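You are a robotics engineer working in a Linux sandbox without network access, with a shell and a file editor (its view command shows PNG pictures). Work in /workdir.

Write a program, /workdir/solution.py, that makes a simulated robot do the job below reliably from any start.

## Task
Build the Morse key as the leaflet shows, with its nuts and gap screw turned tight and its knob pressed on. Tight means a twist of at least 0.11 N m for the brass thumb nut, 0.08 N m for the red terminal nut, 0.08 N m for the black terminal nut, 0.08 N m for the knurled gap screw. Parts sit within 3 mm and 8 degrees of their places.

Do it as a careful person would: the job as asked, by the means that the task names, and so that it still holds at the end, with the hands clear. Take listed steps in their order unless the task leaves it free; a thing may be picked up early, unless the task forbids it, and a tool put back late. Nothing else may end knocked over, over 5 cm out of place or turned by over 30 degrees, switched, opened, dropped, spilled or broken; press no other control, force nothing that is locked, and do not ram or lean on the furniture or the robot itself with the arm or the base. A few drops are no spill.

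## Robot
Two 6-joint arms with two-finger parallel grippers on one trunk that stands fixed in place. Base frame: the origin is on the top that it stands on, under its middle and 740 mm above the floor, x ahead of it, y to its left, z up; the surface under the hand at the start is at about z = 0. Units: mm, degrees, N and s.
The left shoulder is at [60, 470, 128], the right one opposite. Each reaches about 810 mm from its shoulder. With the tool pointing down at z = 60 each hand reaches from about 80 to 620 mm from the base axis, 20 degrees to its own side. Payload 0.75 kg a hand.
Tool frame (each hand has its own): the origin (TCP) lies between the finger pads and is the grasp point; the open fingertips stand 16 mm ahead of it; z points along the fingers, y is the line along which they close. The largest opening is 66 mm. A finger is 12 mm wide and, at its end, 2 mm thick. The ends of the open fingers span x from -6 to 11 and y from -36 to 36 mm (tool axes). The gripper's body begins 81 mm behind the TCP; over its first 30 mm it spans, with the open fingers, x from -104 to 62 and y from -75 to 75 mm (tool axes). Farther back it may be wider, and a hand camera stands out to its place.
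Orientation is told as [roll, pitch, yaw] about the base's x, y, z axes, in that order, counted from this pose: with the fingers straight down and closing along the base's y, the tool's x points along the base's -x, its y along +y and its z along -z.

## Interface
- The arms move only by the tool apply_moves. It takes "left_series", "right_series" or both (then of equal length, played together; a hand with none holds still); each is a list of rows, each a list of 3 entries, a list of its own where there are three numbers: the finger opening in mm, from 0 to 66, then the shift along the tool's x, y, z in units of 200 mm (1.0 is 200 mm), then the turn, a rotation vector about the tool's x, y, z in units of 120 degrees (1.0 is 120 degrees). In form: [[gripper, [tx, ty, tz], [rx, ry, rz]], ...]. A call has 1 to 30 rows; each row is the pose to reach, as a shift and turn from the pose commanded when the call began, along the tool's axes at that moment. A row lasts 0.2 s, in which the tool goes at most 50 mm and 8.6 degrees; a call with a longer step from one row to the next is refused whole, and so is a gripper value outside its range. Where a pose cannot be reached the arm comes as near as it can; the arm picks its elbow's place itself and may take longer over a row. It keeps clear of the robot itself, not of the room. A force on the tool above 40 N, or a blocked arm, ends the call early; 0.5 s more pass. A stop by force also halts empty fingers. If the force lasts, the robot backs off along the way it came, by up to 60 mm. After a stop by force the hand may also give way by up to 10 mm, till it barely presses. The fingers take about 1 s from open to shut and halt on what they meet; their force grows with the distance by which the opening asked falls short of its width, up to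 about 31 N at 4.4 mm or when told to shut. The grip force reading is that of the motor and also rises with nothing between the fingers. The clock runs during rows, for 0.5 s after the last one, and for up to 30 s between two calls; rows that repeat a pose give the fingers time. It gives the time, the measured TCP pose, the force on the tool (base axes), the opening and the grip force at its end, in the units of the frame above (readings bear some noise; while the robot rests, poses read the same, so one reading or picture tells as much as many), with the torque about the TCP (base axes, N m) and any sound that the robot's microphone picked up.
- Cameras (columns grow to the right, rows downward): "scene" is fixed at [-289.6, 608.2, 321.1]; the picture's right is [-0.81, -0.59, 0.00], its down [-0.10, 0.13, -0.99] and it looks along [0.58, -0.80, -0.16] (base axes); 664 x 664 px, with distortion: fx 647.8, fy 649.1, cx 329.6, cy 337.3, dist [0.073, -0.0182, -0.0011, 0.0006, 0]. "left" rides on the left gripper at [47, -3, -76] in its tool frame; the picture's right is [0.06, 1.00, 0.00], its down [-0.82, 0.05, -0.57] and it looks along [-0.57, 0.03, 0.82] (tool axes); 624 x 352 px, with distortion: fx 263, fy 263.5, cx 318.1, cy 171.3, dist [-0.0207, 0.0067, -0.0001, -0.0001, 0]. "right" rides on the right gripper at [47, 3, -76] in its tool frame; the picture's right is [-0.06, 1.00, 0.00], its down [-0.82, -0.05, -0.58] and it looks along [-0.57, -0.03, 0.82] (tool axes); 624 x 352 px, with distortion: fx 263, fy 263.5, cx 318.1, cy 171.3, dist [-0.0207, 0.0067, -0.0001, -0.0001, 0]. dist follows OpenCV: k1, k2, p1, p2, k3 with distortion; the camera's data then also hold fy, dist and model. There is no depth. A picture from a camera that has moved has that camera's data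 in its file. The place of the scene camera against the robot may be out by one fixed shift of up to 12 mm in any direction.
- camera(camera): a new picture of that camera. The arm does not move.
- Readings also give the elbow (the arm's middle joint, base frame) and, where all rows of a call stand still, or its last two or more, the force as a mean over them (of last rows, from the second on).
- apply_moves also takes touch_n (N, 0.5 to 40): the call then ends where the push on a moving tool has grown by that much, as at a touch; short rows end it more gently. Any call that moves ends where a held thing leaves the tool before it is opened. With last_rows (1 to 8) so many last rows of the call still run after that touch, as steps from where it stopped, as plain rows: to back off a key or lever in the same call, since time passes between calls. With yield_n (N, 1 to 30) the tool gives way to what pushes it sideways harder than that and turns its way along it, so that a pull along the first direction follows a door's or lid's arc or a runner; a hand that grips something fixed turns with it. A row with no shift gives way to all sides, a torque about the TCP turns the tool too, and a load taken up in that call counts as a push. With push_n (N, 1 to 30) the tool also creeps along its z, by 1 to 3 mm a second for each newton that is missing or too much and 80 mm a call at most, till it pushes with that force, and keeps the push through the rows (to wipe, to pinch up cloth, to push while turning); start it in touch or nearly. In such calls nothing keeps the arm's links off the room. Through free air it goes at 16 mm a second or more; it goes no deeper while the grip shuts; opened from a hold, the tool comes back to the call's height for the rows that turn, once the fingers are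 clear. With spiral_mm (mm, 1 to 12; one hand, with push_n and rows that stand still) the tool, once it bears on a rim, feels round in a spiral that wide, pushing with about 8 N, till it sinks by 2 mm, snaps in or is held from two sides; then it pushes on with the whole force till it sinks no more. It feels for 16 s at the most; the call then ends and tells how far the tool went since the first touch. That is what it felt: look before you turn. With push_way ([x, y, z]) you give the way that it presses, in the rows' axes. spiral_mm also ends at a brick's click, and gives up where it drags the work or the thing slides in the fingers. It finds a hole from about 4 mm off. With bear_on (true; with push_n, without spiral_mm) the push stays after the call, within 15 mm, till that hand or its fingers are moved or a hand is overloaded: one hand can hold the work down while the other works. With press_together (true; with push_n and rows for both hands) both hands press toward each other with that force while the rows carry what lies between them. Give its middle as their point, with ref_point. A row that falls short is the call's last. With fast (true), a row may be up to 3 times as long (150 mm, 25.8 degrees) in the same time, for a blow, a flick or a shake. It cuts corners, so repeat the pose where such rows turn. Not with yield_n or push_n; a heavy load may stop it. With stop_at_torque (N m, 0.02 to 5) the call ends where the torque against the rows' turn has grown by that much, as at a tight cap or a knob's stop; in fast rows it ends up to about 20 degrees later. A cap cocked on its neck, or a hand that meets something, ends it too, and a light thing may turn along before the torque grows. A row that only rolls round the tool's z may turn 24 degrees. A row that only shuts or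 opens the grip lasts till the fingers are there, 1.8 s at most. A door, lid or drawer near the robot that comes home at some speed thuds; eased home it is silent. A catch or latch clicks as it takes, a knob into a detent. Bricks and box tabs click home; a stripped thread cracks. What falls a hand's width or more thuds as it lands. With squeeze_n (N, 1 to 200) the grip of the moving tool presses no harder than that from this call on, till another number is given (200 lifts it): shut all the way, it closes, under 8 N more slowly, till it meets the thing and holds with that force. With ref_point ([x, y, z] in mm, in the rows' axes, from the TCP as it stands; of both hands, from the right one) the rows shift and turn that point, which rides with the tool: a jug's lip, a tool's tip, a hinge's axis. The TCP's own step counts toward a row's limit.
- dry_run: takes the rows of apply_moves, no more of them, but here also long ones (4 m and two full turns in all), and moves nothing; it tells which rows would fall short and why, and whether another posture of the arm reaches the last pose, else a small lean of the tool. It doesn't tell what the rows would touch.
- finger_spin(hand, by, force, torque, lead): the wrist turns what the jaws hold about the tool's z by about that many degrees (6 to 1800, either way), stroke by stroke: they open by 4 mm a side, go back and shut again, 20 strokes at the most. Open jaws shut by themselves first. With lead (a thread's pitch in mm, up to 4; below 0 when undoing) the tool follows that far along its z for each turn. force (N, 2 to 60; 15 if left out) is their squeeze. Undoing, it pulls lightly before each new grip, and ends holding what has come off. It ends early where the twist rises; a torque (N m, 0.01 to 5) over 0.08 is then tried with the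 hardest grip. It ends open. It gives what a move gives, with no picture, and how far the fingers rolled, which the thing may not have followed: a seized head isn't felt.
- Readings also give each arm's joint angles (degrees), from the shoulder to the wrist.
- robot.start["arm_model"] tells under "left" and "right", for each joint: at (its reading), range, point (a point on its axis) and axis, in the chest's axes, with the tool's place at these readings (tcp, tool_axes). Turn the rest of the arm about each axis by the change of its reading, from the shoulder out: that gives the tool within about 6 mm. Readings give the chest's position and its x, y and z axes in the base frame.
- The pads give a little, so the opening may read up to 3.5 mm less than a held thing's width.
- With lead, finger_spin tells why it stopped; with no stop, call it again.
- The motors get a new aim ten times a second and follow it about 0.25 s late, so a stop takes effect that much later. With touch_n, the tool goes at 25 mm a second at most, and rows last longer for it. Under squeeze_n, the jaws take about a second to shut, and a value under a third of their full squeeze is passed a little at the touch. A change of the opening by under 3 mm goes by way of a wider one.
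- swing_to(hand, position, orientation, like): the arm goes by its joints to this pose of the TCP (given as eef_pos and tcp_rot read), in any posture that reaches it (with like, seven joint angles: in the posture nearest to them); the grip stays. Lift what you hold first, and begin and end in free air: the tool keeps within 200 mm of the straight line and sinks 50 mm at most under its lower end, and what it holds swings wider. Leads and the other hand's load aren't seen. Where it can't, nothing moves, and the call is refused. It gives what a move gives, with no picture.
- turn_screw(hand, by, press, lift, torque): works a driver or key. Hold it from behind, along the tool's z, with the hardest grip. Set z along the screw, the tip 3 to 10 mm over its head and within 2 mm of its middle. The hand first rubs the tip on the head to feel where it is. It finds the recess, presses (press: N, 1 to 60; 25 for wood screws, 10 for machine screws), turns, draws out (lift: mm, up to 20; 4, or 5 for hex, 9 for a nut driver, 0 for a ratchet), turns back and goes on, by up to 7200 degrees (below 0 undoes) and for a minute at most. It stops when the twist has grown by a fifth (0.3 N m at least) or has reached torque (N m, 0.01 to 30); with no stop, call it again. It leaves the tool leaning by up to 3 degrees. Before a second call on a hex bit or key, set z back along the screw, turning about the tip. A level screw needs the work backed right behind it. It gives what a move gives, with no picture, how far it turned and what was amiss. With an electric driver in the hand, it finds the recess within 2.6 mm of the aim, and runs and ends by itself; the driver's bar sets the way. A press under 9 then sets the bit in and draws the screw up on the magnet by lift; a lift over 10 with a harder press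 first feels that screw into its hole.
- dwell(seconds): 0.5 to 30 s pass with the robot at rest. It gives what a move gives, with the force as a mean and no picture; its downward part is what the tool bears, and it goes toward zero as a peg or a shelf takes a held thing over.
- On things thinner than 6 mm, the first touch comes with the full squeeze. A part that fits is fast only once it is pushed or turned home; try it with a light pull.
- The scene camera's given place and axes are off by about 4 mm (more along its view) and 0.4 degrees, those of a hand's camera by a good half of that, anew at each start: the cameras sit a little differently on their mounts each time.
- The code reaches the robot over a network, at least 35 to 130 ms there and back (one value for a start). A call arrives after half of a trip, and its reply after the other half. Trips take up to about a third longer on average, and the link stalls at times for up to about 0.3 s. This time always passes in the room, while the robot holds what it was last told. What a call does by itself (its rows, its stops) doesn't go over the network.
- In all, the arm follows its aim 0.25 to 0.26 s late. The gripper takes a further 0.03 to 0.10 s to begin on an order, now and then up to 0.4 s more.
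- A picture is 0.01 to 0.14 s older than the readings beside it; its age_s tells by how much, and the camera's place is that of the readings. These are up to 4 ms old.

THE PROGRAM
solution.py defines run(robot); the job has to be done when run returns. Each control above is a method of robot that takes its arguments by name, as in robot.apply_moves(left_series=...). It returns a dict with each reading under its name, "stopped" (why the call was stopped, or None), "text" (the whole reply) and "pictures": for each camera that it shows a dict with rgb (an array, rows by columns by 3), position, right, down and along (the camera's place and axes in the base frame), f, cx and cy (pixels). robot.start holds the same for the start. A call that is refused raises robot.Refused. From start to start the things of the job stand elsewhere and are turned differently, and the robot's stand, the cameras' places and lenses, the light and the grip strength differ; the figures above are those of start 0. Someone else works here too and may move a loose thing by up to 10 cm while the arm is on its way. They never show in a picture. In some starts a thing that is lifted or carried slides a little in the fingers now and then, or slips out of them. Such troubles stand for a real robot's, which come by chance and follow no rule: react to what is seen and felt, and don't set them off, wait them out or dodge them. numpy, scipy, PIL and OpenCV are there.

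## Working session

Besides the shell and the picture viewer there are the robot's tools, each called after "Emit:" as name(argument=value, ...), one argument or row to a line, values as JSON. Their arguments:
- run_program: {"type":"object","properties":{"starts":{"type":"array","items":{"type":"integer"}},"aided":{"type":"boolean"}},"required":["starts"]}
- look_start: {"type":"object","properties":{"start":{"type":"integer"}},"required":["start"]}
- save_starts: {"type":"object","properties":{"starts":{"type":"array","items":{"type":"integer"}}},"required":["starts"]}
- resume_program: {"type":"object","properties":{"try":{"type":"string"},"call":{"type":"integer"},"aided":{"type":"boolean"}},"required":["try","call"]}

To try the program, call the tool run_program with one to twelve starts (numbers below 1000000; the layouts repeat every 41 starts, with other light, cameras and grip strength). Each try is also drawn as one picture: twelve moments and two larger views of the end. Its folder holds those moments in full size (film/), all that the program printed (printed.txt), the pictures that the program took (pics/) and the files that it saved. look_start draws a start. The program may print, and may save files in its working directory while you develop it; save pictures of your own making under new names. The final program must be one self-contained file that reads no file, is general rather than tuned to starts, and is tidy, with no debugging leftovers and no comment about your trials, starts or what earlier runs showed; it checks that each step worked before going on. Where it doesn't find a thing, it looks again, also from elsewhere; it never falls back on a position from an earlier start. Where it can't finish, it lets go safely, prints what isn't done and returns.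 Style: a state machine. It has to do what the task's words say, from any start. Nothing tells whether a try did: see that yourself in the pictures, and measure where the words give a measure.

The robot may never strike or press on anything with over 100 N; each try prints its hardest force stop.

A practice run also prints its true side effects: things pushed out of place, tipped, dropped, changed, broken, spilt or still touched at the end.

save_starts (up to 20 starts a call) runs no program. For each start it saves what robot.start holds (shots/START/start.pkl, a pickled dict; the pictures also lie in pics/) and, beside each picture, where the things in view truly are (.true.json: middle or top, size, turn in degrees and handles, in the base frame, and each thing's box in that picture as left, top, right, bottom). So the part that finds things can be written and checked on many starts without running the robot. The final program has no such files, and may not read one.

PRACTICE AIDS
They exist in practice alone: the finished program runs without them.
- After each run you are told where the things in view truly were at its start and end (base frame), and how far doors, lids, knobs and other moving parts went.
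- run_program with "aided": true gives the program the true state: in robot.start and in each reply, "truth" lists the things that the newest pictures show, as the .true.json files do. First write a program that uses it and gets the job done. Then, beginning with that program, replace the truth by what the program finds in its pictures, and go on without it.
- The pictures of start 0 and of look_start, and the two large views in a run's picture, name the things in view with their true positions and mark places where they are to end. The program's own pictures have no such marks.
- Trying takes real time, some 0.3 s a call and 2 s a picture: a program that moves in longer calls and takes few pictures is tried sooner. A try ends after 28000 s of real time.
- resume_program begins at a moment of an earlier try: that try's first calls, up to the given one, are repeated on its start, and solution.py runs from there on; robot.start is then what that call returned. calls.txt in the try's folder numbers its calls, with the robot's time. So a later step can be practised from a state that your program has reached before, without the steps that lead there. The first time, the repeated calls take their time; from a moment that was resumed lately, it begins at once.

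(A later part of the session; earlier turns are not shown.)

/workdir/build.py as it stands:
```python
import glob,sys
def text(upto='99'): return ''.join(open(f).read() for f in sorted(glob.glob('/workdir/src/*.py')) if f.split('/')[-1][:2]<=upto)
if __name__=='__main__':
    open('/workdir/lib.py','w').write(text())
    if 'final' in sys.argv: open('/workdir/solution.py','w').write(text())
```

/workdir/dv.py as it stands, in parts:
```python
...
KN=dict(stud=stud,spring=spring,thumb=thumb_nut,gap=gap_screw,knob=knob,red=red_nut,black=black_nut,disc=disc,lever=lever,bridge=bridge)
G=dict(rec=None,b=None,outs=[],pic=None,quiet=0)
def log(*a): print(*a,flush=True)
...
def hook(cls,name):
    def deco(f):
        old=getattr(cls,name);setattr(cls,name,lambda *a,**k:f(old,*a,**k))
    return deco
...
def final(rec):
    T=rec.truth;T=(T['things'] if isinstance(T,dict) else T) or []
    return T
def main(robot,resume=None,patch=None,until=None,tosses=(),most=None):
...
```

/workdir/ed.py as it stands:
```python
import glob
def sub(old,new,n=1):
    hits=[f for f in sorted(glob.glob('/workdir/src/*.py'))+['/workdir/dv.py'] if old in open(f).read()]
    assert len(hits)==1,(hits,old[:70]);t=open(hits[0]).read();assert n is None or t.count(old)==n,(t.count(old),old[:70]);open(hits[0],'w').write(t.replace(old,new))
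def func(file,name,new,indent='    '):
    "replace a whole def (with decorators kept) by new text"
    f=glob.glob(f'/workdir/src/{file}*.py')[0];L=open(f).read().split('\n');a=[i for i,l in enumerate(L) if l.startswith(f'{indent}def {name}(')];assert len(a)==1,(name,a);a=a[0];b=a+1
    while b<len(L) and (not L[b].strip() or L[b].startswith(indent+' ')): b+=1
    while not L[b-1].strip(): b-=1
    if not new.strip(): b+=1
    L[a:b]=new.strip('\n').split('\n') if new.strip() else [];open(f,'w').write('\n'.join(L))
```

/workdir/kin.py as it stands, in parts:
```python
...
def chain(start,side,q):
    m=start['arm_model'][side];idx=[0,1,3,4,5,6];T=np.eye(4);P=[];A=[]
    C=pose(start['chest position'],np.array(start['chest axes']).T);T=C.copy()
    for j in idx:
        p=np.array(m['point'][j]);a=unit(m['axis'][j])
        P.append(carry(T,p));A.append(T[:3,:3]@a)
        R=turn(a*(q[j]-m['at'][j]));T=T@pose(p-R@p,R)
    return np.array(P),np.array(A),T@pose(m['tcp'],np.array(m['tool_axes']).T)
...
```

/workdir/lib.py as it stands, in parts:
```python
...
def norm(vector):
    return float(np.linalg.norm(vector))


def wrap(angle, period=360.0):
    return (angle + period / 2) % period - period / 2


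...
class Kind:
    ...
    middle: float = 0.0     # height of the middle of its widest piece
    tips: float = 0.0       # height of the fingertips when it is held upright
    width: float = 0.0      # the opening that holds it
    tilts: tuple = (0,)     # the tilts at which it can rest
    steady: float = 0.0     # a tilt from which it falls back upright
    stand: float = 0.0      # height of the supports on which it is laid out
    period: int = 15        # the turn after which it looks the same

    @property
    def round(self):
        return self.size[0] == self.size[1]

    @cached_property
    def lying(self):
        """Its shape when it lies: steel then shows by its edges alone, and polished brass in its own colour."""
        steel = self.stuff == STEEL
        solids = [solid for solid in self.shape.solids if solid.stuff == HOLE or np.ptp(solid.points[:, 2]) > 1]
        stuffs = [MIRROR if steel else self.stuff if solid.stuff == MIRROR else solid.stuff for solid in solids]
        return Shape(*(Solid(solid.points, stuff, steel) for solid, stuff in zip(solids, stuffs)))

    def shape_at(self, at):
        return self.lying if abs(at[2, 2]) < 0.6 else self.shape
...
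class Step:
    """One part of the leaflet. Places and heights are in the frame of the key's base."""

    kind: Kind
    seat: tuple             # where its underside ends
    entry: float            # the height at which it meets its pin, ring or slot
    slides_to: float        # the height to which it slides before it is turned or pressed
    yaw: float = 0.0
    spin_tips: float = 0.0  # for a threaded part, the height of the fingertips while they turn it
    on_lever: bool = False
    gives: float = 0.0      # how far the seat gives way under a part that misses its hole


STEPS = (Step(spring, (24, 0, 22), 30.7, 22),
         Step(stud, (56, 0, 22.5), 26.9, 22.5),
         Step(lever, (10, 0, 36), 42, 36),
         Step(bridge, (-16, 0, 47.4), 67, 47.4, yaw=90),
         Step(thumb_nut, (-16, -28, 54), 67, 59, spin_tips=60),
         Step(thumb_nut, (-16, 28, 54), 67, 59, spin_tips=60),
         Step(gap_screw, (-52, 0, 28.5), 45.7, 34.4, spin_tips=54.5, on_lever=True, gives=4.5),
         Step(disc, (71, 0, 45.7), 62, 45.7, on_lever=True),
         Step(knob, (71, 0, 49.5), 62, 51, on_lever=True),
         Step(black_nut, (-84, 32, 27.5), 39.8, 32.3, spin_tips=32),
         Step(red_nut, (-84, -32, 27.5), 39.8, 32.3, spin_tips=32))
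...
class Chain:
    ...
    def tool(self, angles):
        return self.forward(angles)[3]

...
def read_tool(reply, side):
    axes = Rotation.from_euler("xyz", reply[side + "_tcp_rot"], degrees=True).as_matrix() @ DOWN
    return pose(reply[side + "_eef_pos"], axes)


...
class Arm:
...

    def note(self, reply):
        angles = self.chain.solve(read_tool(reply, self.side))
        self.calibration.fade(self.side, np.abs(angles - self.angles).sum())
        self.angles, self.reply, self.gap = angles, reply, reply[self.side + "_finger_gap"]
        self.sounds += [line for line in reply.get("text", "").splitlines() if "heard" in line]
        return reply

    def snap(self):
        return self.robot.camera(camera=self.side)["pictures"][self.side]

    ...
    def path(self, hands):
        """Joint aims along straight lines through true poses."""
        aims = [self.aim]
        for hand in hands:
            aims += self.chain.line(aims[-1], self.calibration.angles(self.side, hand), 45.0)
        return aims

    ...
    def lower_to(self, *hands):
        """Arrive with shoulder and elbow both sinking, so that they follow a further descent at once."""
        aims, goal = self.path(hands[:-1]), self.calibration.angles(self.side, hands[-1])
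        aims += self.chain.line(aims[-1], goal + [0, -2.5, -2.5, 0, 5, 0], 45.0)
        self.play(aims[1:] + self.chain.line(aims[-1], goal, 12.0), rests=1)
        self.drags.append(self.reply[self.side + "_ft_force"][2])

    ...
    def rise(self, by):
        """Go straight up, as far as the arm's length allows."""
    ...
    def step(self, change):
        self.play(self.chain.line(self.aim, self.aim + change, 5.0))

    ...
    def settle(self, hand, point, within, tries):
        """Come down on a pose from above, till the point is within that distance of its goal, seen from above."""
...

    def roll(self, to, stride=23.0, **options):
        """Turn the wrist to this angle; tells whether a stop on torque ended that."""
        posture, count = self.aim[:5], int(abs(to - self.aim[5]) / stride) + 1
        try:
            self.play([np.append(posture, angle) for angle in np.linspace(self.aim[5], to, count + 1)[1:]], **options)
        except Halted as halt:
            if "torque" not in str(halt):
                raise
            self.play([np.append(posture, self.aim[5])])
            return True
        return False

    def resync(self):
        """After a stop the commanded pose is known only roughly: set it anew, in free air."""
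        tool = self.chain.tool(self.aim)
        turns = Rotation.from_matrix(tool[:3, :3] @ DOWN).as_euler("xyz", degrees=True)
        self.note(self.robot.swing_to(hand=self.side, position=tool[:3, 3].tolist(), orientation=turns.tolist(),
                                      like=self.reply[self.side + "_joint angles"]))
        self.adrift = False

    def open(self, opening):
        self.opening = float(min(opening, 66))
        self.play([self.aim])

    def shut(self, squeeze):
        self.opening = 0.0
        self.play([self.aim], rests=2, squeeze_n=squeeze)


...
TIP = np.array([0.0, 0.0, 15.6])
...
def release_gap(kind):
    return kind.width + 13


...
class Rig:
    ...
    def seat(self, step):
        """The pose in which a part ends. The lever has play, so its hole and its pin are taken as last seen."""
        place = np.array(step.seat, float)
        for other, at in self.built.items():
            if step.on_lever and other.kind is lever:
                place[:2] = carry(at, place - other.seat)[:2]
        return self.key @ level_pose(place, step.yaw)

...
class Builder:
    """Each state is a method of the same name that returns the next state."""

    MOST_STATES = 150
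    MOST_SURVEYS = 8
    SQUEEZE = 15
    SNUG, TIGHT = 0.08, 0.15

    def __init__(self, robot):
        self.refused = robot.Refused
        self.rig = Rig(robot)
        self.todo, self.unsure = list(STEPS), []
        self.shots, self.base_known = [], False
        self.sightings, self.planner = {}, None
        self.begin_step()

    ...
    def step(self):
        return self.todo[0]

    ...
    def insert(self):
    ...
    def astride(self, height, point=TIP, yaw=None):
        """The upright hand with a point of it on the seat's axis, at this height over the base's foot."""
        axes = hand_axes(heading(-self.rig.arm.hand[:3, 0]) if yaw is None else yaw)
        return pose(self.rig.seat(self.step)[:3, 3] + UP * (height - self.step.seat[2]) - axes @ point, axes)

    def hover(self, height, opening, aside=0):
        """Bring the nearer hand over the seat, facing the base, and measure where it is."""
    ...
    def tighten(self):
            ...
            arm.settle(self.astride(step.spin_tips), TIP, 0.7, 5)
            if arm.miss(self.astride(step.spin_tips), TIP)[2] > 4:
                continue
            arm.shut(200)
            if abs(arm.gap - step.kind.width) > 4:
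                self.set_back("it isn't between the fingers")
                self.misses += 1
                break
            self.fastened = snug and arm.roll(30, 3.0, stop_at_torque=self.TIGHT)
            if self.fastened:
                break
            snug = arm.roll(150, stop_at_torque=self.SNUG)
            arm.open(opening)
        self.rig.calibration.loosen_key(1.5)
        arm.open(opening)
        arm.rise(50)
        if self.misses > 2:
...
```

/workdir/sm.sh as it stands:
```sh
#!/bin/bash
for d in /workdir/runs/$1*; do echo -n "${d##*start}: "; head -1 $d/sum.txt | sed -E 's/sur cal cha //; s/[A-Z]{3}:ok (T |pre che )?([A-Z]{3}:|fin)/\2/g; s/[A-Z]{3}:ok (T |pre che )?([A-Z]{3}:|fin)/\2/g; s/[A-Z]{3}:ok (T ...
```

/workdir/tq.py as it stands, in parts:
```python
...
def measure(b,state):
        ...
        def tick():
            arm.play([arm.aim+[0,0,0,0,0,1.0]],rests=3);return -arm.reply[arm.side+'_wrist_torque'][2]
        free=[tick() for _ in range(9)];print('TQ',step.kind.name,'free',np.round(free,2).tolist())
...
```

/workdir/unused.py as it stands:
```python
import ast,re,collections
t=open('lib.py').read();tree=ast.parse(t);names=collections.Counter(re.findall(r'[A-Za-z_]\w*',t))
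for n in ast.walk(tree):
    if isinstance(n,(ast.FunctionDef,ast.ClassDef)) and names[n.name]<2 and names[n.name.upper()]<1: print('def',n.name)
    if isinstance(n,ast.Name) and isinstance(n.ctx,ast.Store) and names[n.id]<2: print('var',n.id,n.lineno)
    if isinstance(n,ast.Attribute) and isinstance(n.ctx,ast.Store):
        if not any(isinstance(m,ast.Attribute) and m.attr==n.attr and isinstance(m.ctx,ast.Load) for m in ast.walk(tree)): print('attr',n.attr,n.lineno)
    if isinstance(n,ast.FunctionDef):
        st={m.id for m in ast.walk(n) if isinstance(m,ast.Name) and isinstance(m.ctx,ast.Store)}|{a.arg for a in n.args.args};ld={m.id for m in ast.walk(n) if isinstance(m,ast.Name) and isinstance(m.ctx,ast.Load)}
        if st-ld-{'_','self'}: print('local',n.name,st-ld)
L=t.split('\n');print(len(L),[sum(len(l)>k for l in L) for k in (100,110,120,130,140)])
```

```bash
cd /workdir; python3 - <<'E'
from ed import *
sub('''    def note(self, reply):''','''    @property
    def twist(self):
        """The torque with which the wrist turns forward, its own friction included."""
        return -np.dot(self.reply[self.side + "_wrist_torque"], self.chain.tool(self.angles)[:3, 2])

    def note(self, reply):''')
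sub('def roll(self, to, stride=23.0, **options):','def roll(self, to, **options):')
sub('int(abs(to - self.aim[5]) / stride) + 1','int(abs(to - self.aim[5]) / 23) + 1')
sub('''    def resync(self):''','''    def wring(self, twist):
        """Turn the wrist on in small steps; tells whether the noisy readings rose clearly above this twist."""
        surplus = 0.0
        for _ in range(25):
            self.step([0, 0, 0, 0, 0, 4.0])
            surplus += max(0.0, self.twist - twist)
            if surplus > 0.12:
                return True
        return False

    def resync(self):''')
sub('    SNUG, TIGHT = 0.08, 0.15\n','''    SNUG = 0.08     # N m, the rise of the twist that ends a quick stroke
    SPARE = 0.06    # N m beyond the twist that is asked for, to cover the wrist's friction
''')
sub('snug and arm.roll(30, 3.0, stop_at_torque=self.TIGHT)','snug and arm.wring(step.twist + self.SPARE)')
sub('''    on_lever: bool = False
''','''    twist: float = 0.0      # and the twist at which it is tight
    on_lever: bool = False
''')
sub('67, 59, spin_tips=60)','67, 59, spin_tips=60, twist=0.11)',2)
sub('spin_tips=54.5, on_lever','spin_tips=54.5, twist=0.08, on_lever')
sub('spin_tips=32)','spin_tips=32, twist=0.08)',2)
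E
python3 build.py
cat >> tq.py <<'E'
def install_watch(again=True):
    def tru(b,step):
        b.rig.arm.snap();A=dv.final(dv.G['rec']);T=[t for t in A if any(k in t['name'] and K is step.kind for k,K in dv.KN.items()) and 'morse' not in t['name']]
        t=min(T,key=lambda t:norm(np.array(t['centre'][:2])-b.rig.seat(step)[:2,3])) if T else None
        return t['yaw'] if t else np.nan
    @dv.hook(Arm,'wring')
    def _(old,s,tw):
        b=dv.G['b'];y=tru(b,b.step);n=len(dv.G['rec'].log);r=old(s,tw)
        T=[-np.dot(x[s.side+'_wrist_torque'],read_tool(x,s.side)[:3,2]) for _,_,x in dv.G['rec'].log[n:]]
        print('TW',STEPS.index(b.step),s.side[0],r,f'wrist {4*len(T)} nut {wrap(y-tru(b,b.step)):.0f} grip {s.reply[s.side+"_grasp_force"]:.0f}:',' '.join(f'{100*t:.0f}' for t in T));return r
    @dv.hook(Builder,'next')
    def _(old,b):
        if again and b.step is STEPS[5]:
            keep=b.todo;step=STEPS[4];b.todo=[step];op=release_gap(step.kind)
            try:
                arm=b.hover(step.spin_tips+40,op);arm.roll(-30)
                arm.lower_to(b.astride(step.spin_tips+14));arm.settle(b.astride(step.spin_tips+3),TIP,1.0,4);arm.settle(b.astride(step.spin_tips),TIP,.7,5)
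                arm.shut(200);print('TW again');arm.wring(.17);arm.open(op);arm.rise(50)
            finally: b.todo=keep
        return old(b)
E
cat > solution.py <<'E'
import sys;sys.path.insert(0,'/workdir')
import dv,tq
def run(robot):
    tq.install_watch()
    dv.main(robot)
E
python3 -c "import tq; tq.install_watch()"; python3 unused.py | head
```

```text
def __len__
2317 [218, 121, 0, 0, 0]
```

Emit:
run_program(
  starts=[307,310,317,318,319,320,321,322,323,325,326,327],
  aided=true,
)

```text
start 307: the program ran to its end; ended at 1605 s after 1079 calls; force stops 0; side effects: none; picture: runs/047_start307/film.png
truly, at the start (base frame, mm): contact stud middle [233.0, 27.0, 16.0], turned -164.0 degrees; coil spring middle [490.0, 92.0, 16.0], turned -19.0 degrees; key lever middle [484.0, -64.0, 32.0], turned -90.0 degrees; bearing bridge middle [419.0, 126.0, 22.0], turned -90.0 degrees; finger disc middle [444.0, -239.0, 21.0], turned -90.0 degrees; brass thumb nut middle [320.0, 163.0, 16.0], turned -74.0 degrees; brass thumb nut middle [109.0, 184.0, 7.0], turned 93.0 degrees; knurled gap screw middle [227.0, -142.0, 25.0], turned 109.0 degrees; key knob middle [168.0, -75.0, 14.0], turned 93.0 degrees; red terminal nut middle [387.0, -237.0, 18.0], turned -166.0 degrees; black terminal nut middle [215.0, -223.0, 18.0], turned 112.0 degrees; key base middle [349.0, -60.0, 43.0], turned -90.0 degrees; green work board middle [374.0, -64.0, 14.0], turned -90.0 degrees; morse key leaflet middle [653.0, -36.0, 133.0], turned -92.0 degrees; green t-shirt middle [328.0, -518.0, 42.0]; orange t-shirt middle [278.0, 398.0, 51.0]
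truly, at the end (base frame, mm): coil spring middle [350.0, -85.0, 38.0], turned 157.0 degrees; key lever middle [349.0, -71.0, 58.0], turned -91.0 degrees; bearing bridge middle [350.0, -46.0, 60.0], turned 0.0 degrees; finger disc middle [348.0, -132.0, 57.0], turned 164.0 degrees; brass thumb nut middle [321.0, -46.0, 70.0], turned 3.0 degrees; brass thumb nut middle [377.0, -46.0, 70.0], turned 28.0 degrees; knurled gap screw middle [350.0, -10.0, 55.0], turned 47.0 degrees; key knob middle [348.0, -132.0, 73.0], turned 180.0 degrees; red terminal nut middle [317.0, 22.0, 46.0], turned 111.0 degrees; black terminal nut middle [381.0, 22.0, 46.0], turned 64.0 degrees; orange t-shirt middle [278.0, 398.0, 51.0]; green t-shirt middle [328.0, -518.0, 42.0]; folded blue t-shirt middle [583.0, 387.0, 29.0], turned -89.0 degrees; folded blue t-shirt middle [588.0, 393.0, 10.0], turned -91.0 degrees; key base middle [349.0, -62.0, 43.0], turned -90.0 degrees; green work board middle [374.0, -65.0, 14.0], turned -90.0 degrees
left 0

start 310: the program ran to its end; ended at 1378 s after 951 calls; force stops 0; side effects: none; picture: runs/047_start310/film.png
truly, at the start (base frame, mm): contact stud middle [355.0, 63.0, 16.0], turned 7.0 degrees; coil spring middle [336.0, 99.0, 16.0], turned -68.0 degrees; key lever middle [484.0, -64.0, 32.0], turned -90.0 degrees; bearing bridge middle [419.0, 126.0, 22.0], turned -90.0 degrees; finger disc middle [444.0, -239.0, 21.0], turned -90.0 degrees; brass thumb nut middle [202.0, -110.0, 9.0], turned -93.0 degrees; brass thumb nut middle [275.0, 26.0, 16.0], turned 114.0 degrees; knurled gap screw middle [180.0, -51.0, 16.0], turned -134.0 degrees; key knob middle [428.0, -325.0, 23.0], turned -113.0 degrees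; red terminal nut middle [242.0, -189.0, 18.0], turned 61.0 degrees; black terminal nut middle [488.0, -244.0, 18.0], turned 94.0 degrees; key base middle [349.0, -60.0, 43.0], turned -90.0 degrees; green work board middle [374.0, -64.0, 14.0], turned -90.0 degrees; green t-shirt middle [329.0, -518.0, 42.0]; morse key leaflet middle [659.0, -44.0, 133.0], turned -87.0 degrees; orange t-shirt middle [278.0, 398.0, 51.0]
truly, at the end (base frame, mm): contact stud middle [350.0, -116.0, 38.0], turned 4.0 degrees; coil spring middle [350.0, -84.0, 38.0], turned -22.0 degrees; key lever middle [350.0, -68.0, 58.0], turned -90.0 degrees; bearing bridge middle [350.0, -44.0, 60.0], turned 0.0 degrees; finger disc middle [350.0, -129.0, 57.0], turned 164.0 degrees; brass thumb nut middle [377.0, -44.0, 70.0], turned -20.0 degrees; brass thumb nut middle [321.0, -44.0, 70.0], turned -137.0 degrees; knurled gap screw middle [350.0, -7.0, 55.0], turned -90.0 degrees; key knob middle [350.0, -129.0, 73.0], turned -23.0 degrees; red terminal nut middle [317.0, 24.0, 46.0], turned -25.0 degrees; black terminal nut middle [381.0, 24.0, 46.0], turned 143.0 degrees; orange t-shirt middle [278.0, 398.0, 51.0]; green t-shirt middle [329.0, -518.0, 42.0]; folded blue t-shirt middle [582.0, 387.0, 29.0], turned -89.0 degrees; key base middle [349.0, -60.0, 43.0], turned -90.0 degrees; green work board middle [374.0, -64.0, 14.0], turned -90.0 degrees
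left 0

start 317: the program ran to its end; ended at 1327 s after 920 calls; force stops 0; side effects: none; picture: runs/047_start317/film.png
truly, at the start (base frame, mm): contact stud middle [247.0, -196.0, 16.0], turned -168.0 degrees; key lever middle [484.0, -64.0, 32.0], turned -90.0 degrees; bearing bridge middle [419.0, 126.0, 22.0], turned -90.0 degrees; finger disc middle [444.0, -239.0, 21.0], turned -90.0 degrees; brass thumb nut middle [259.0, -60.0, 16.0], turned -7.0 degrees; brass thumb nut middle [260.0, -141.0, 16.0], turned 14.0 degrees; knurled gap screw middle [472.0, 32.0, 25.0], turned -85.0 degrees; key knob middle [494.0, -278.0, 23.0], turned -96.0 degrees; red terminal nut middle [202.0, 12.0, 9.0], turned 114.0 degrees; black terminal nut middle [314.0, -241.0, 18.0], turned -70.0 degrees; key base middle [349.0, -60.0, 43.0], turned -90.0 degrees; green work board middle [374.0, -64.0, 14.0], turned -90.0 degrees; green t-shirt middle [329.0, -518.0, 42.0]; morse key leaflet middle [658.0, -51.0, 133.0], turned -87.0 degrees; orange t-shirt middle [278.0, 398.0, 51.0]
truly, at the end (base frame, mm): key lever middle [348.0, -69.0, 58.0], turned -89.0 degrees; bearing bridge middle [348.0, -45.0, 60.0], turned 1.0 degrees; finger disc middle [349.0, -129.0, 57.0], turned 164.0 degrees; brass thumb nut middle [376.0, -44.0, 70.0], turned -5.0 degrees; brass thumb nut middle [320.0, -45.0, 70.0], turned -34.0 degrees; knurled gap screw middle [347.0, -8.0, 55.0], turned -108.0 degrees; key knob middle [349.0, -130.0, 73.0], turned 125.0 degrees; red terminal nut middle [314.0, 23.0, 46.0], turned -140.0 degrees; black terminal nut middle [378.0, 25.0, 46.0], turned -22.0 degrees; orange t-shirt middle [278.0, 398.0, 51.0]; green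 t-shirt middle [329.0, -518.0, 42.0]; folded blue t-shirt middle [582.0, 387.0, 29.0], turned -89.0 degrees; key base middle [348.0, -60.0, 43.0], turned -89.0 degrees; green work board middle [374.0, -64.0, 14.0], turned -90.0 degrees
left 0

start 318: the program ran to its end; ended at 1504 s after 997 calls; force stops 0; side effects: none; picture: runs/047_start318/film.png
truly, at the start (base frame, mm): contact stud middle [490.0, 190.0, 16.0], turned -41.0 degrees; coil spring middle [277.0, -88.0, 16.0], turned 39.0 degrees; key lever middle [484.0, -64.0, 32.0], turned -90.0 degrees; bearing bridge middle [419.0, 126.0, 22.0], turned -90.0 degrees; finger disc middle [444.0, -239.0, 21.0], turned -90.0 degrees; brass thumb nut middle [395.0, 202.0, 16.0], turned 55.0 degrees; brass thumb nut middle [459.0, 111.0, 16.0], turned -16.0 degrees; knurled gap screw middle [177.0, -199.0, 16.0], turned 105.0 degrees; key knob middle [239.0, -43.0, 23.0], turned 164.0 degrees; red terminal nut middle [279.0, -139.0, 18.0], turned -96.0 degrees; black terminal nut middle [217.0, -180.0, 18.0], turned -87.0 degrees; key base middle [349.0, -60.0, 43.0], turned -90.0 degrees; green work board middle [374.0, -64.0, 14.0], turned -90.0 degrees; orange t-shirt middle [278.0, 398.0, 51.0]; morse key leaflet middle [664.0, -41.0, 133.0], turned -88.0 degrees; green t-shirt middle [328.0, -518.0, 42.0]
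truly, at the end (base frame, mm): key lever middle [350.0, -70.0, 58.0], turned -90.0 degrees; bearing bridge middle [350.0, -45.0, 60.0], turned 0.0 degrees; finger disc middle [349.0, -130.0, 57.0], turned 135.0 degrees; brass thumb nut middle [322.0, -45.0, 70.0], turned 60.0 degrees; brass thumb nut middle [378.0, -45.0, 70.0], turned -78.0 degrees; knurled gap screw middle [350.0, -8.0, 55.0], turned 84.0 degrees; key knob middle [350.0, -131.0, 73.0], turned -106.0 degrees; red terminal nut middle [318.0, 23.0, 46.0], turned 6.0 degrees; black terminal nut middle [382.0, 23.0, 46.0], turned -118.0 degrees; orange t-shirt middle [278.0, 398.0, 51.0]; green t-shirt middle [328.0, -518.0, 42.0]; folded blue t-shirt middle [583.0, 387.0, 29.0], turned -89.0 degrees; folded blue t-shirt middle [588.0, 393.0, 10.0], turned -91.0 degrees; key base middle [350.0, -61.0, 43.0], turned -90.0 degrees; green work board middle [375.0, -64.0, 14.0], turned -90.0 degrees
left 0

start 319: the program ran to its end; ended at 1432 s after 997 calls; force stops 0; side effects: none; picture: runs/047_start319/film.png
truly, at the start (base frame, mm): contact stud middle [238.0, 125.0, 16.0], turned -15.0 degrees; coil spring middle [479.0, 134.0, 16.0], turned -62.0 degrees; key lever middle [484.0, -64.0, 32.0], turned -90.0 degrees; bearing bridge middle [419.0, 126.0, 22.0], turned -90.0 degrees; finger disc middle [444.0, -239.0, 21.0], turned -90.0 degrees; brass thumb nut middle [139.0, -160.0, 7.0], turned 20.0 degrees; brass thumb nut middle [453.0, 34.0, 16.0], turned -167.0 degrees; knurled gap screw middle [219.0, -142.0, 25.0], turned 176.0 degrees; key knob middle [320.0, -226.0, 23.0], turned -166.0 degrees; red terminal nut middle [439.0, -166.0, 18.0], turned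 64.0 degrees; black terminal nut middle [408.0, -302.0, 18.0], turned 134.0 degrees; key base middle [349.0, -60.0, 43.0], turned -90.0 degrees; green work board middle [374.0, -64.0, 14.0], turned -90.0 degrees; morse key leaflet middle [653.0, -54.0, 133.0], turned -91.0 degrees; green t-shirt middle [329.0, -518.0, 42.0]; orange t-shirt middle [278.0, 398.0, 51.0]
truly, at the end (base frame, mm): contact stud middle [350.0, -116.0, 38.0], turned -151.0 degrees; key lever middle [349.0, -69.0, 58.0], turned -90.0 degrees; bearing bridge middle [349.0, -43.0, 60.0], turned 0.0 degrees; finger disc middle [349.0, -130.0, 57.0], turned 164.0 degrees; brass thumb nut middle [377.0, -44.0, 70.0], turned -79.0 degrees; brass thumb nut middle [321.0, -44.0, 70.0], turned 144.0 degrees; knurled gap screw middle [349.0, -8.0, 55.0], turned -15.0 degrees; key knob middle [350.0, -130.0, 73.0], turned -92.0 degrees; red terminal nut middle [318.0, 24.0, 46.0], turned 108.0 degrees; black terminal nut middle [382.0, 24.0, 46.0], turned 13.0 degrees; orange t-shirt middle [278.0, 398.0, 51.0]; green t-shirt middle [329.0, -518.0, 42.0]; folded blue t-shirt middle [582.0, 387.0, 29.0], turned -89.0 degrees; key base middle [349.0, -60.0, 43.0], turned -90.0 degrees; green work board middle [374.0, -64.0, 14.0], turned -90.0 degrees
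left 0

start 320: the program ran to its end; ended at 1448 s after 973 calls; force stops 0; side effects: none; picture: runs/047_start320/film.png
truly, at the start (base frame, mm): contact stud middle [93.0, 35.0, 7.0], turned -148.0 degrees; coil spring middle [388.0, 73.0, 16.0], turned -3.0 degrees; key lever middle [484.0, -64.0, 32.0], turned -90.0 degrees; bearing bridge middle [419.0, 126.0, 22.0], turned -90.0 degrees; finger disc middle [444.0, -239.0, 21.0], turned -90.0 degrees; brass thumb nut middle [482.0, 63.0, 16.0], turned 60.0 degrees; brass thumb nut middle [194.0, -145.0, 7.0], turned 30.0 degrees; knurled gap screw middle [171.0, -70.0, 16.0], turned 117.0 degrees; key knob middle [375.0, -366.0, 14.0], turned 18.0 degrees; red terminal nut middle [421.0, -3.0, 18.0], turned 167.0 degrees; black terminal nut middle [503.0, -280.0, 18.0], turned -114.0 degrees; orange t-shirt middle [278.0, 398.0, 51.0]; green t-shirt middle [328.0, -518.0, 42.0]; folded blue t-shirt middle [583.0, 387.0, 29.0], turned -89.0 degrees; folded blue t-shirt middle [588.0, 393.0, 10.0], turned -91.0 degrees; grey caddy middle [319.0, 688.0, 21.0], turned -90.0 degrees
truly, at the end (base frame, mm): key lever middle [350.0, -69.0, 58.0], turned -91.0 degrees; bearing bridge middle [351.0, -44.0, 60.0], turned 0.0 degrees; finger disc middle [349.0, -129.0, 57.0], turned 163.0 degrees; brass thumb nut middle [378.0, -44.0, 70.0], turned 52.0 degrees; brass thumb nut middle [322.0, -44.0, 70.0], turned 145.0 degrees; knurled gap screw middle [351.0, -8.0, 55.0], turned 78.0 degrees; key knob middle [349.0, -130.0, 73.0], turned 92.0 degrees; red terminal nut middle [318.0, 24.0, 46.0], turned 91.0 degrees; black terminal nut middle [382.0, 24.0, 46.0], turned -83.0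 degrees; orange t-shirt middle [278.0, 398.0, 51.0]; green t-shirt middle [328.0, -518.0, 42.0]; folded blue t-shirt middle [583.0, 387.0, 29.0], turned -89.0 degrees; folded blue t-shirt middle [588.0, 393.0, 10.0], turned -91.0 degrees; key base middle [350.0, -60.0, 43.0], turned -90.0 degrees; green work board middle [375.0, -64.0, 14.0], turned -90.0 degrees
left 0

start 321: the program ran to its end; ended at 1534 s after 1037 calls; force stops 0; side effects: none; picture: runs/047_start321/film.png
truly, at the start (base frame, mm): contact stud middle [365.0, 136.0, 16.0], turned 49.0 degrees; coil spring middle [162.0, 53.0, 7.0], turned 109.0 degrees; key lever middle [484.0, -64.0, 32.0], turned -90.0 degrees; bearing bridge middle [419.0, 126.0, 22.0], turned -90.0 degrees; finger disc middle [444.0, -239.0, 21.0], turned -90.0 degrees; brass thumb nut middle [304.0, 172.0, 16.0], turned -118.0 degrees; brass thumb nut middle [229.0, 85.0, 16.0], turned 14.0 degrees; knurled gap screw middle [187.0, -162.0, 16.0], turned -23.0 degrees; key knob middle [158.0, -21.0, 14.0], turned 164.0 degrees; red terminal nut middle [247.0, 2.0, 18.0], turned 128.0 degrees; black terminal nut middle [381.0, -199.0, 18.0], turned -15.0 degrees; key base middle [349.0, -60.0, 43.0], turned -90.0 degrees; green work board middle [374.0, -64.0, 14.0], turned -90.0 degrees; morse key leaflet middle [660.0, -91.0, 133.0], turned -87.0 degrees; orange t-shirt middle [278.0, 398.0, 51.0]; green t-shirt middle [329.0, -518.0, 42.0]
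truly, at the end (base frame, mm): contact stud middle [349.0, -116.0, 38.0], turned -152.0 degrees; coil spring middle [349.0, -84.0, 38.0], turned -38.0 degrees; key lever middle [349.0, -70.0, 58.0], turned -90.0 degrees; bearing bridge middle [348.0, -45.0, 60.0], turned 0.0 degrees; finger disc middle [349.0, -131.0, 57.0], turned 136.0 degrees; brass thumb nut middle [377.0, -44.0, 70.0], turned -6.0 degrees; brass thumb nut middle [321.0, -45.0, 70.0], turned 26.0 degrees; knurled gap screw middle [349.0, -9.0, 55.0], turned 9.0 degrees; key knob middle [349.0, -131.0, 73.0], turned -17.0 degrees; red terminal nut middle [316.0, 23.0, 46.0], turned 8.0 degrees; black terminal nut middle [380.0, 24.0, 46.0], turned 47.0 degrees; orange t-shirt middle [278.0, 398.0, 51.0]; green t-shirt middle [329.0, -518.0, 42.0]; folded blue t-shirt middle [582.0, 387.0, 29.0], turned -89.0 degrees; folded blue t-shirt middle [588.0, 394.0, 10.0], turned -91.0 degrees; key base middle [349.0, -60.0, 43.0], turned -90.0 degrees
left 0

start 322: the program ran to its end; ended at 1515 s after 1073 calls; force stops 0; side effects: none; picture: runs/047_start322/film.png
truly, at the start (base frame, mm): contact stud middle [247.0, 243.0, 7.0], turned 58.0 degrees; coil spring middle [488.0, 55.0, 16.0], turned -110.0 degrees; key lever middle [484.0, -64.0, 32.0], turned -90.0 degrees; bearing bridge middle [419.0, 126.0, 22.0], turned -90.0 degrees; finger disc middle [444.0, -239.0, 21.0], turned -90.0 degrees; brass thumb nut middle [223.0, 87.0, 16.0], turned 29.0 degrees; brass thumb nut middle [163.0, 3.0, 7.0], turned 1.0 degrees; knurled gap screw middle [207.0, -188.0, 16.0], turned -160.0 degrees; key knob middle [254.0, -344.0, 23.0], turned 160.0 degrees; red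 terminal nut middle [261.0, -4.0, 18.0], turned -158.0 degrees; black terminal nut middle [439.0, -53.0, 18.0], turned -25.0 degrees; key base middle [349.0, -60.0, 43.0], turned -90.0 degrees; green work board middle [374.0, -64.0, 14.0], turned -90.0 degrees; green t-shirt middle [328.0, -518.0, 42.0]; morse key leaflet middle [665.0, -81.0, 133.0], turned -89.0 degrees; orange t-shirt middle [278.0, 398.0, 51.0]
truly, at the end (base frame, mm): contact stud middle [349.0, -116.0, 38.0], turned -90.0 degrees; key lever middle [349.0, -68.0, 58.0], turned -90.0 degrees; bearing bridge middle [350.0, -44.0, 60.0], turned 0.0 degrees; finger disc middle [349.0, -129.0, 57.0], turned 158.0 degrees; brass thumb nut middle [321.0, -44.0, 70.0], turned 42.0 degrees; brass thumb nut middle [377.0, -44.0, 70.0], turned -64.0 degrees; knurled gap screw middle [348.0, -7.0, 55.0], turned -132.0 degrees; key knob middle [349.0, -129.0, 73.0], turned -113.0 degrees; red terminal nut middle [317.0, 24.0, 46.0], turned 49.0 degrees; black terminal nut middle [381.0, 24.0, 46.0], turned -68.0 degrees; orange t-shirt middle [278.0, 398.0, 51.0]; green t-shirt middle [328.0, -518.0, 42.0]; key base middle [349.0, -60.0, 43.0], turned -90.0 degrees; green work board middle [374.0, -64.0, 14.0], turned -90.0 degrees
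left 0

start 323: the program ran to its end; ended at 1525 s after 1059 calls; force stops 0; side effects: none; picture: runs/047_start323/film.png
truly, at the start (base frame, mm): contact stud middle [294.0, 208.0, 16.0], turned 93.0 degrees; coil spring middle [204.0, 226.0, 7.0], turned 7.0 degrees; key lever middle [484.0, -64.0, 32.0], turned -90.0 degrees; bearing bridge middle [419.0, 126.0, 22.0], turned -90.0 degrees; finger disc middle [444.0, -239.0, 21.0], turned -90.0 degrees; brass thumb nut middle [333.0, 220.0, 16.0], turned 141.0 degrees; brass thumb nut middle [266.0, -53.0, 16.0], turned 100.0 degrees; knurled gap screw middle [482.0, -325.0, 25.0], turned 95.0 degrees; key knob middle [125.0, -204.0, 14.0], turned -179.0 degrees; red terminal nut middle [219.0, -263.0, 18.0], turned -109.0 degrees; black terminal nut middle [279.0, -369.0, 8.0], turned 179.0 degrees; key base middle [349.0, -60.0, 43.0], turned -90.0 degrees; green work board middle [374.0, -64.0, 14.0], turned -90.0 degrees; green t-shirt middle [328.0, -518.0, 42.0]; morse key leaflet middle [657.0, -57.0, 133.0], turned -88.0 degrees; orange t-shirt middle [278.0, 398.0, 51.0]
truly, at the end (base frame, mm): coil spring middle [350.0, -85.0, 38.0], turned 113.0 degrees; key lever middle [349.0, -71.0, 58.0], turned -90.0 degrees; bearing bridge middle [350.0, -46.0, 60.0], turned 0.0 degrees; finger disc middle [349.0, -131.0, 57.0], turned 166.0 degrees; brass thumb nut middle [321.0, -46.0, 70.0], turned 100.0 degrees; brass thumb nut middle [377.0, -45.0, 70.0], turned -63.0 degrees; knurled gap screw middle [350.0, -10.0, 55.0], turned -177.0 degrees; key knob middle [349.0, -132.0, 73.0], turned -88.0 degrees; red terminal nut middle [317.0, 22.0, 46.0], turned 176.0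 degrees; black terminal nut middle [381.0, 23.0, 46.0], turned -44.0 degrees; orange t-shirt middle [278.0, 398.0, 51.0]; green t-shirt middle [328.0, -518.0, 42.0]; folded blue t-shirt middle [583.0, 387.0, 29.0], turned -89.0 degrees; folded blue t-shirt middle [588.0, 393.0, 10.0], turned -91.0 degrees; key base middle [349.0, -61.0, 43.0], turned -90.0 degrees; green work board middle [375.0, -65.0, 14.0], turned -90.0 degrees
left 0

start 325: the program ran to its end; ended at 1476 s after 1016 calls; force stops 0; side effects: none; picture: runs/047_start325/film.png
truly, at the start (base frame, mm): contact stud middle [111.0, -63.0, 7.0], turned 31.0 degrees; coil spring middle [195.0, -7.0, 7.0], turned -166.0 degrees; key lever middle [484.0, -64.0, 32.0], turned -90.0 degrees; bearing bridge middle [419.0, 126.0, 22.0], turned -90.0 degrees; finger disc middle [444.0, -239.0, 21.0], turned -90.0 degrees; brass thumb nut middle [417.0, 190.0, 16.0], turned -12.0 degrees; brass thumb nut middle [469.0, 63.0, 16.0], turned -104.0 degrees; knurled gap screw middle [276.0, -73.0, 25.0], turned -118.0 degrees; key knob middle [198.0, -240.0, 14.0], turned 78.0 degrees; red terminal nut middle [370.0, -368.0, 9.0], turned -3.0 degrees; black terminal nut middle [276.0, -347.0, 18.0], turned -149.0 degrees; orange t-shirt middle [278.0, 398.0, 51.0]; folded blue t-shirt middle [582.0, 387.0, 29.0], turned -89.0 degrees; key base middle [349.0, -60.0, 43.0], turned -90.0 degrees; folded blue t-shirt middle [588.0, 394.0, 10.0], turned -91.0 degrees; green t-shirt middle [329.0, -518.0, 42.0]
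truly, at the end (base frame, mm): contact stud middle [350.0, -115.0, 38.0], turned 120.0 degrees; key lever middle [350.0, -69.0, 58.0], turned -90.0 degrees; bearing bridge middle [350.0, -43.0, 60.0], turned 0.0 degrees; finger disc middle [350.0, -129.0, 57.0], turned 135.0 degrees; brass thumb nut middle [322.0, -43.0, 70.0], turned -56.0 degrees; brass thumb nut middle [378.0, -43.0, 70.0], turned -145.0 degrees; knurled gap screw middle [350.0, -8.0, 55.0], turned 71.0 degrees; key knob middle [350.0, -130.0, 73.0], turned 165.0 degrees; red terminal nut middle [318.0, 25.0, 46.0], turned 138.0 degrees; black terminal nut middle [382.0, 25.0, 46.0], turned 149.0 degrees; orange t-shirt middle [278.0, 398.0, 51.0]; green t-shirt middle [329.0, -518.0, 42.0]; folded blue t-shirt middle [582.0, 387.0, 29.0], turned -89.0 degrees; folded blue t-shirt middle [588.0, 394.0, 10.0], turned -91.0 degrees; key base middle [350.0, -59.0, 43.0], turned -90.0 degrees; green work board middle [375.0, -64.0, 14.0], turned -90.0 degrees
left 0

start 326: the program ran to its end; ended at 1455 s after 991 calls; force stops 0; side effects: none; picture: runs/047_start326/film.png
truly, at the start (base frame, mm): contact stud middle [383.0, -197.0, 16.0], turned -61.0 degrees; coil spring middle [247.0, -52.0, 16.0], turned 122.0 degrees; key lever middle [484.0, -64.0, 32.0], turned -90.0 degrees; bearing bridge middle [419.0, 126.0, 22.0], turned -90.0 degrees; finger disc middle [444.0, -239.0, 21.0], turned -90.0 degrees; brass thumb nut middle [120.0, 121.0, 7.0], turned 120.0 degrees; brass thumb nut middle [489.0, 44.0, 16.0], turned -174.0 degrees; knurled gap screw middle [191.0, 19.0, 16.0], turned 67.0 degrees; key knob middle [518.0, -179.0, 23.0], turned 95.0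 degrees; red terminal nut middle [195.0, -194.0, 9.0], turned 58.0 degrees; black terminal nut middle [269.0, -165.0, 18.0], turned 114.0 degrees; key base middle [349.0, -60.0, 43.0], turned -90.0 degrees; green work board middle [374.0, -64.0, 14.0], turned -90.0 degrees; green t-shirt middle [328.0, -518.0, 42.0]; morse key leaflet middle [657.0, -21.0, 133.0], turned -93.0 degrees; orange t-shirt middle [278.0, 398.0, 51.0]
truly, at the end (base frame, mm): contact stud middle [350.0, -117.0, 38.0], turned -31.0 degrees; coil spring middle [350.0, -85.0, 38.0], turned -157.0 degrees; key lever middle [350.0, -70.0, 58.0], turned -91.0 degrees; bearing bridge middle [351.0, -45.0, 60.0], turned -1.0 degrees; finger disc middle [349.0, -130.0, 57.0], turned 163.0 degrees; brass thumb nut middle [378.0, -45.0, 70.0], turned -21.0 degrees; brass thumb nut middle [322.0, -45.0, 70.0], turned 143.0 degrees; knurled gap screw middle [351.0, -9.0, 55.0], turned 77.0 degrees; key knob middle [349.0, -131.0, 73.0], turned -8.0 degrees; red terminal nut middle [318.0, 23.0, 46.0], turned -8.0 degrees; black terminal nut middle [382.0, 23.0, 46.0], turned -34.0 degrees; orange t-shirt middle [278.0, 398.0, 51.0]; green t-shirt middle [328.0, -518.0, 42.0]; folded blue t-shirt middle [583.0, 387.0, 29.0], turned -89.0 degrees; folded blue t-shirt middle [588.0, 393.0, 10.0], turned -91.0 degrees; key base middle [350.0, -61.0, 43.0], turned -90.0 degrees
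left 0

start 327: the program ran to its end; ended at 1440 s after 998 calls; force stops 0; side effects: none; picture: runs/047_start327/film.png
truly, at the start (base frame, mm): contact stud middle [282.0, 168.0, 16.0], turned -107.0 degrees; coil spring middle [270.0, -151.0, 16.0], turned -122.0 degrees; key lever middle [484.0, -64.0, 32.0], turned -90.0 degrees; bearing bridge middle [419.0, 126.0, 22.0], turned -90.0 degrees; finger disc middle [444.0, -239.0, 21.0], turned -90.0 degrees; brass thumb nut middle [304.0, 81.0, 16.0], turned 57.0 degrees; brass thumb nut middle [380.0, 125.0, 16.0], turned -69.0 degrees; knurled gap screw middle [432.0, -156.0, 25.0], turned -29.0 degrees; key knob middle [197.0, -351.0, 14.0], turned 170.0 degrees; red terminal nut middle [246.0, -78.0, 18.0], turned -97.0 degrees; key base middle [349.0, -60.0, 43.0], turned -90.0 degrees; green work board middle [374.0, -64.0, 14.0], turned -90.0 degrees; morse key leaflet middle [661.0, -92.0, 133.0], turned -91.0 degrees; green t-shirt middle [328.0, -518.0, 42.0]; orange t-shirt middle [278.0, 398.0, 51.0]
truly, at the end (base frame, mm): contact stud middle [350.0, -117.0, 38.0], turned -151.0 degrees; key lever middle [350.0, -69.0, 58.0], turned -91.0 degrees; bearing bridge middle [351.0, -45.0, 60.0], turned -1.0 degrees; finger disc middle [349.0, -130.0, 57.0], turned 164.0 degrees; brass thumb nut middle [322.0, -44.0, 70.0], turned 24.0 degrees; brass thumb nut middle [378.0, -45.0, 70.0], turned -129.0 degrees; knurled gap screw middle [351.0, -8.0, 55.0], turned 30.0 degrees; key knob middle [349.0, -130.0, 73.0], turned -100.0 degrees; red terminal nut middle [319.0, 24.0, 46.0], turned -165.0 degrees; black terminal nut middle [383.0, 23.0, 46.0], turned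 171.0 degrees; orange t-shirt middle [278.0, 398.0, 51.0]; green t-shirt middle [328.0, -518.0, 42.0]; key base middle [350.0, -61.0, 43.0], turned -90.0 degrees; green work board middle [375.0, -64.0, 14.0], turned -90.0 degrees; morse key leaflet middle [661.0, -92.0, 133.0], turned -91.0 degrees
left 0
```

```bash
cd /workdir; W=260 ./sm.sh 047; for d in runs/047_*; do echo "== ${d##*start}"; grep "^TW" $d/log.txt | grep -v "False wrist 100 nut \(9[0-9]\|10[0-9]\)" | sed 's/^TW //; s/True //; s/wrist /w/; s/ nut /n/; s/ grip /g/' | tr '\n' '|' | sed 's/again|/again /' | cut -c1-420; echo; done
```

```text
307: see gra set ok BRA:see sur cha see see see see gra set see gra set ok T fin  t=1605 cpu=140 left 0
  344:NP|376:NP|378:NP|380:NP
310: ok BRA:see gra see gra set ok T fin  t=1378 cpu=121 left 0
  322:it is gone
317: ok KNO:ok pre che fin  t=1327 cpu=110 left 0
318: ok CON:see gra set ok BLA:ok T fin  t=1504 cpu=118 left 0
319: ok BRA:see gra set see gra set ok T fin  t=1432 cpu=122 left 0
320: ok KNO:ok pre che fin  t=1448 cpu=116 left 0
321: ok CON:see gra set ok LEV:see gra ins rec see sur cha see gra ok RED:ok T fin  t=1534 cpu=149 left 0
  160:stopped in row 8 (right hand): the held thing |161:it has left the fingers|166:NP|206:the fingers didn't close on it
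322: see gra set ok CON:see gra set ok FIN:see gra ins ins che fin  t=1515 cpu=124 left 0
  726:it didn't go in
323: ok CON:see gra see see gra set ok BRA:see gra rec ok T BLA:see gra set see gra set ok T fin  t=1525 cpu=132 left 0
  80:it is gone|83:NP|359:stopped in row 7 (right hand): the held thing |360:it has left the fingers
325: ok GAP:see ok T FIN:see gra ins ins che RED:see gra set see gra set ok T fin  t=1476 cpu=127 left 0
  462:NP|625:it didn't go in
326: ok KNO:ok pre che fin  t=1455 cpu=112 left 0
327: ok CON:see gra set ok BLA:see gra set ok T fin  t=1440 cpu=121 left 0
== 307
4 r w24n1g21: 3 -2 -3 10 18 31|5 r w40n10g21: 15 11 11 3 2 6 16 19 23 25|again 4 r w24n1g21: 7 4 0 10 16 29|6 r w20n4g21: 5 14 18 18 19|9 l w32n15g20: 5 -0 13 13 16 17 20 30|10 l w24n0g21: 9 4 0 12 25 23|

== 310
4 r w24n4g33: 10 8 3 7 22 29|5 r w4n2g33: 31|again 4 r w28n4g33: 17 10 8 -3 7 24 36|6 r w8n5g33: 16 34|9 l w20n17g33: 11 14 17 22 16|10 l w20n0g33: 20 16 7 1 21|

== 317
4 r w12n11g33: 15 19 27|5 r w28n9g33: 5 1 5 17 16 24 29|again 4 r w16n5g33: -2 15 26 28|6 r w24n2g33: 18 15 10 4 18 18|9 l w8n0g33: 21 19|10 l w8n5g33: 17 28|

== 318
4 r w12n10g31: 20 18 25|5 r w8n0g31: 17 35|again 4 r w8n3g30: 25 28|6 r w12n9g31: 16 19 32|9 l w4n1g31: 29|10 l w12n10g31: 17 15 22|

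== 319
4 r w16n13g32: 12 20 22 24|5 r w12n3g32: 15 27 27|again 4 r w16n2g32: 7 6 13 30|6 r w20n8g32: 12 11 14 23 20|9 l w20n17g32: 11 12 18 18 19|10 l w24n19g32: 9 11 17 15 17 23|

== 320
4 r w16n15g33: 13 18 19 27|5 r w12n3g33: 9 26 32|again 4 r w16n2g33: 8 11 27 26|6 r w16n8g33: 10 16 21 22|9 l w44n19g33: 10 11 13 15 13 17 11 2 -1 9 29|10 l w12n9g33: 16 18 33|

== 321
4 r w40n4g22: 19 13 14 11 -1 4 8 14 21 28|5 r w28n1g22: 14 9 -4 3 12 23 26|again 4 r w40n4g22: 16 16 12 6 8 -5 0 9 19 31|6 r w24n2g22: 16 12 7 12 18 25|9 l w8n3g22: 18 25|10 l w32n1g22: 20 19 14 9 7 3 13 24|

== 322
4 r w24n15g33: 9 14 16 16 20 26|5 r w40n5g34: 19 22 15 12 12 -1 -0 9 19 23|again 4 r w28n4g33: 5 4 -10 1 9 22 27|6 r w16n7g33: 5 16 18 24|9 l w20n0g33: 10 4 5 9 28|10 l w36n19g34: 4 5 7 15 13 16 21 10 31|

== 323
4 r w12n4g33: 14 23 26|5 r w40n13g33: 13 20 18 9 -7 -2 14 18 20 25|again 4 r w16n3g33: 3 11 21 25|6 r w8n4g33: 17 25|9 l w4n0g33: 45|10 l w16n14g33: 14 17 17 21|

== 325
4 r w32n12g33: 9 3 3 10 18 15 24 23|5 r w28n10g32: 11 0 3 10 23 22 30|again 4 r w32n3g33: 23 21 15 10 4 -5 7 24|6 r w20n12g33: 15 11 18 16 22|9 l w36n16g33: 13 12 20 15 7 5 14 13 26|10 l w4n1g33: 43|

== 326
4 r w20n3g33: -7 4 18 27 25|5 r w8n6g33: 24 27|again 4 r w20n2g33: 5 0 10 25 35|6 r w20n4g33: 14 3 14 18 26|9 l w4n2g33: 40|10 l w24n18g33: 11 9 15 15 16 23|

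== 327
4 r w8n6g33: 26 33|5 r w16n2g33: 1 11 22 33|again 4 r w4n3g33: 32|6 r w8n1g33: 25 34|9 l w20n16g33: 11 15 17 15 35|10 l w20n7g33: 12 20 16 6 18|
```

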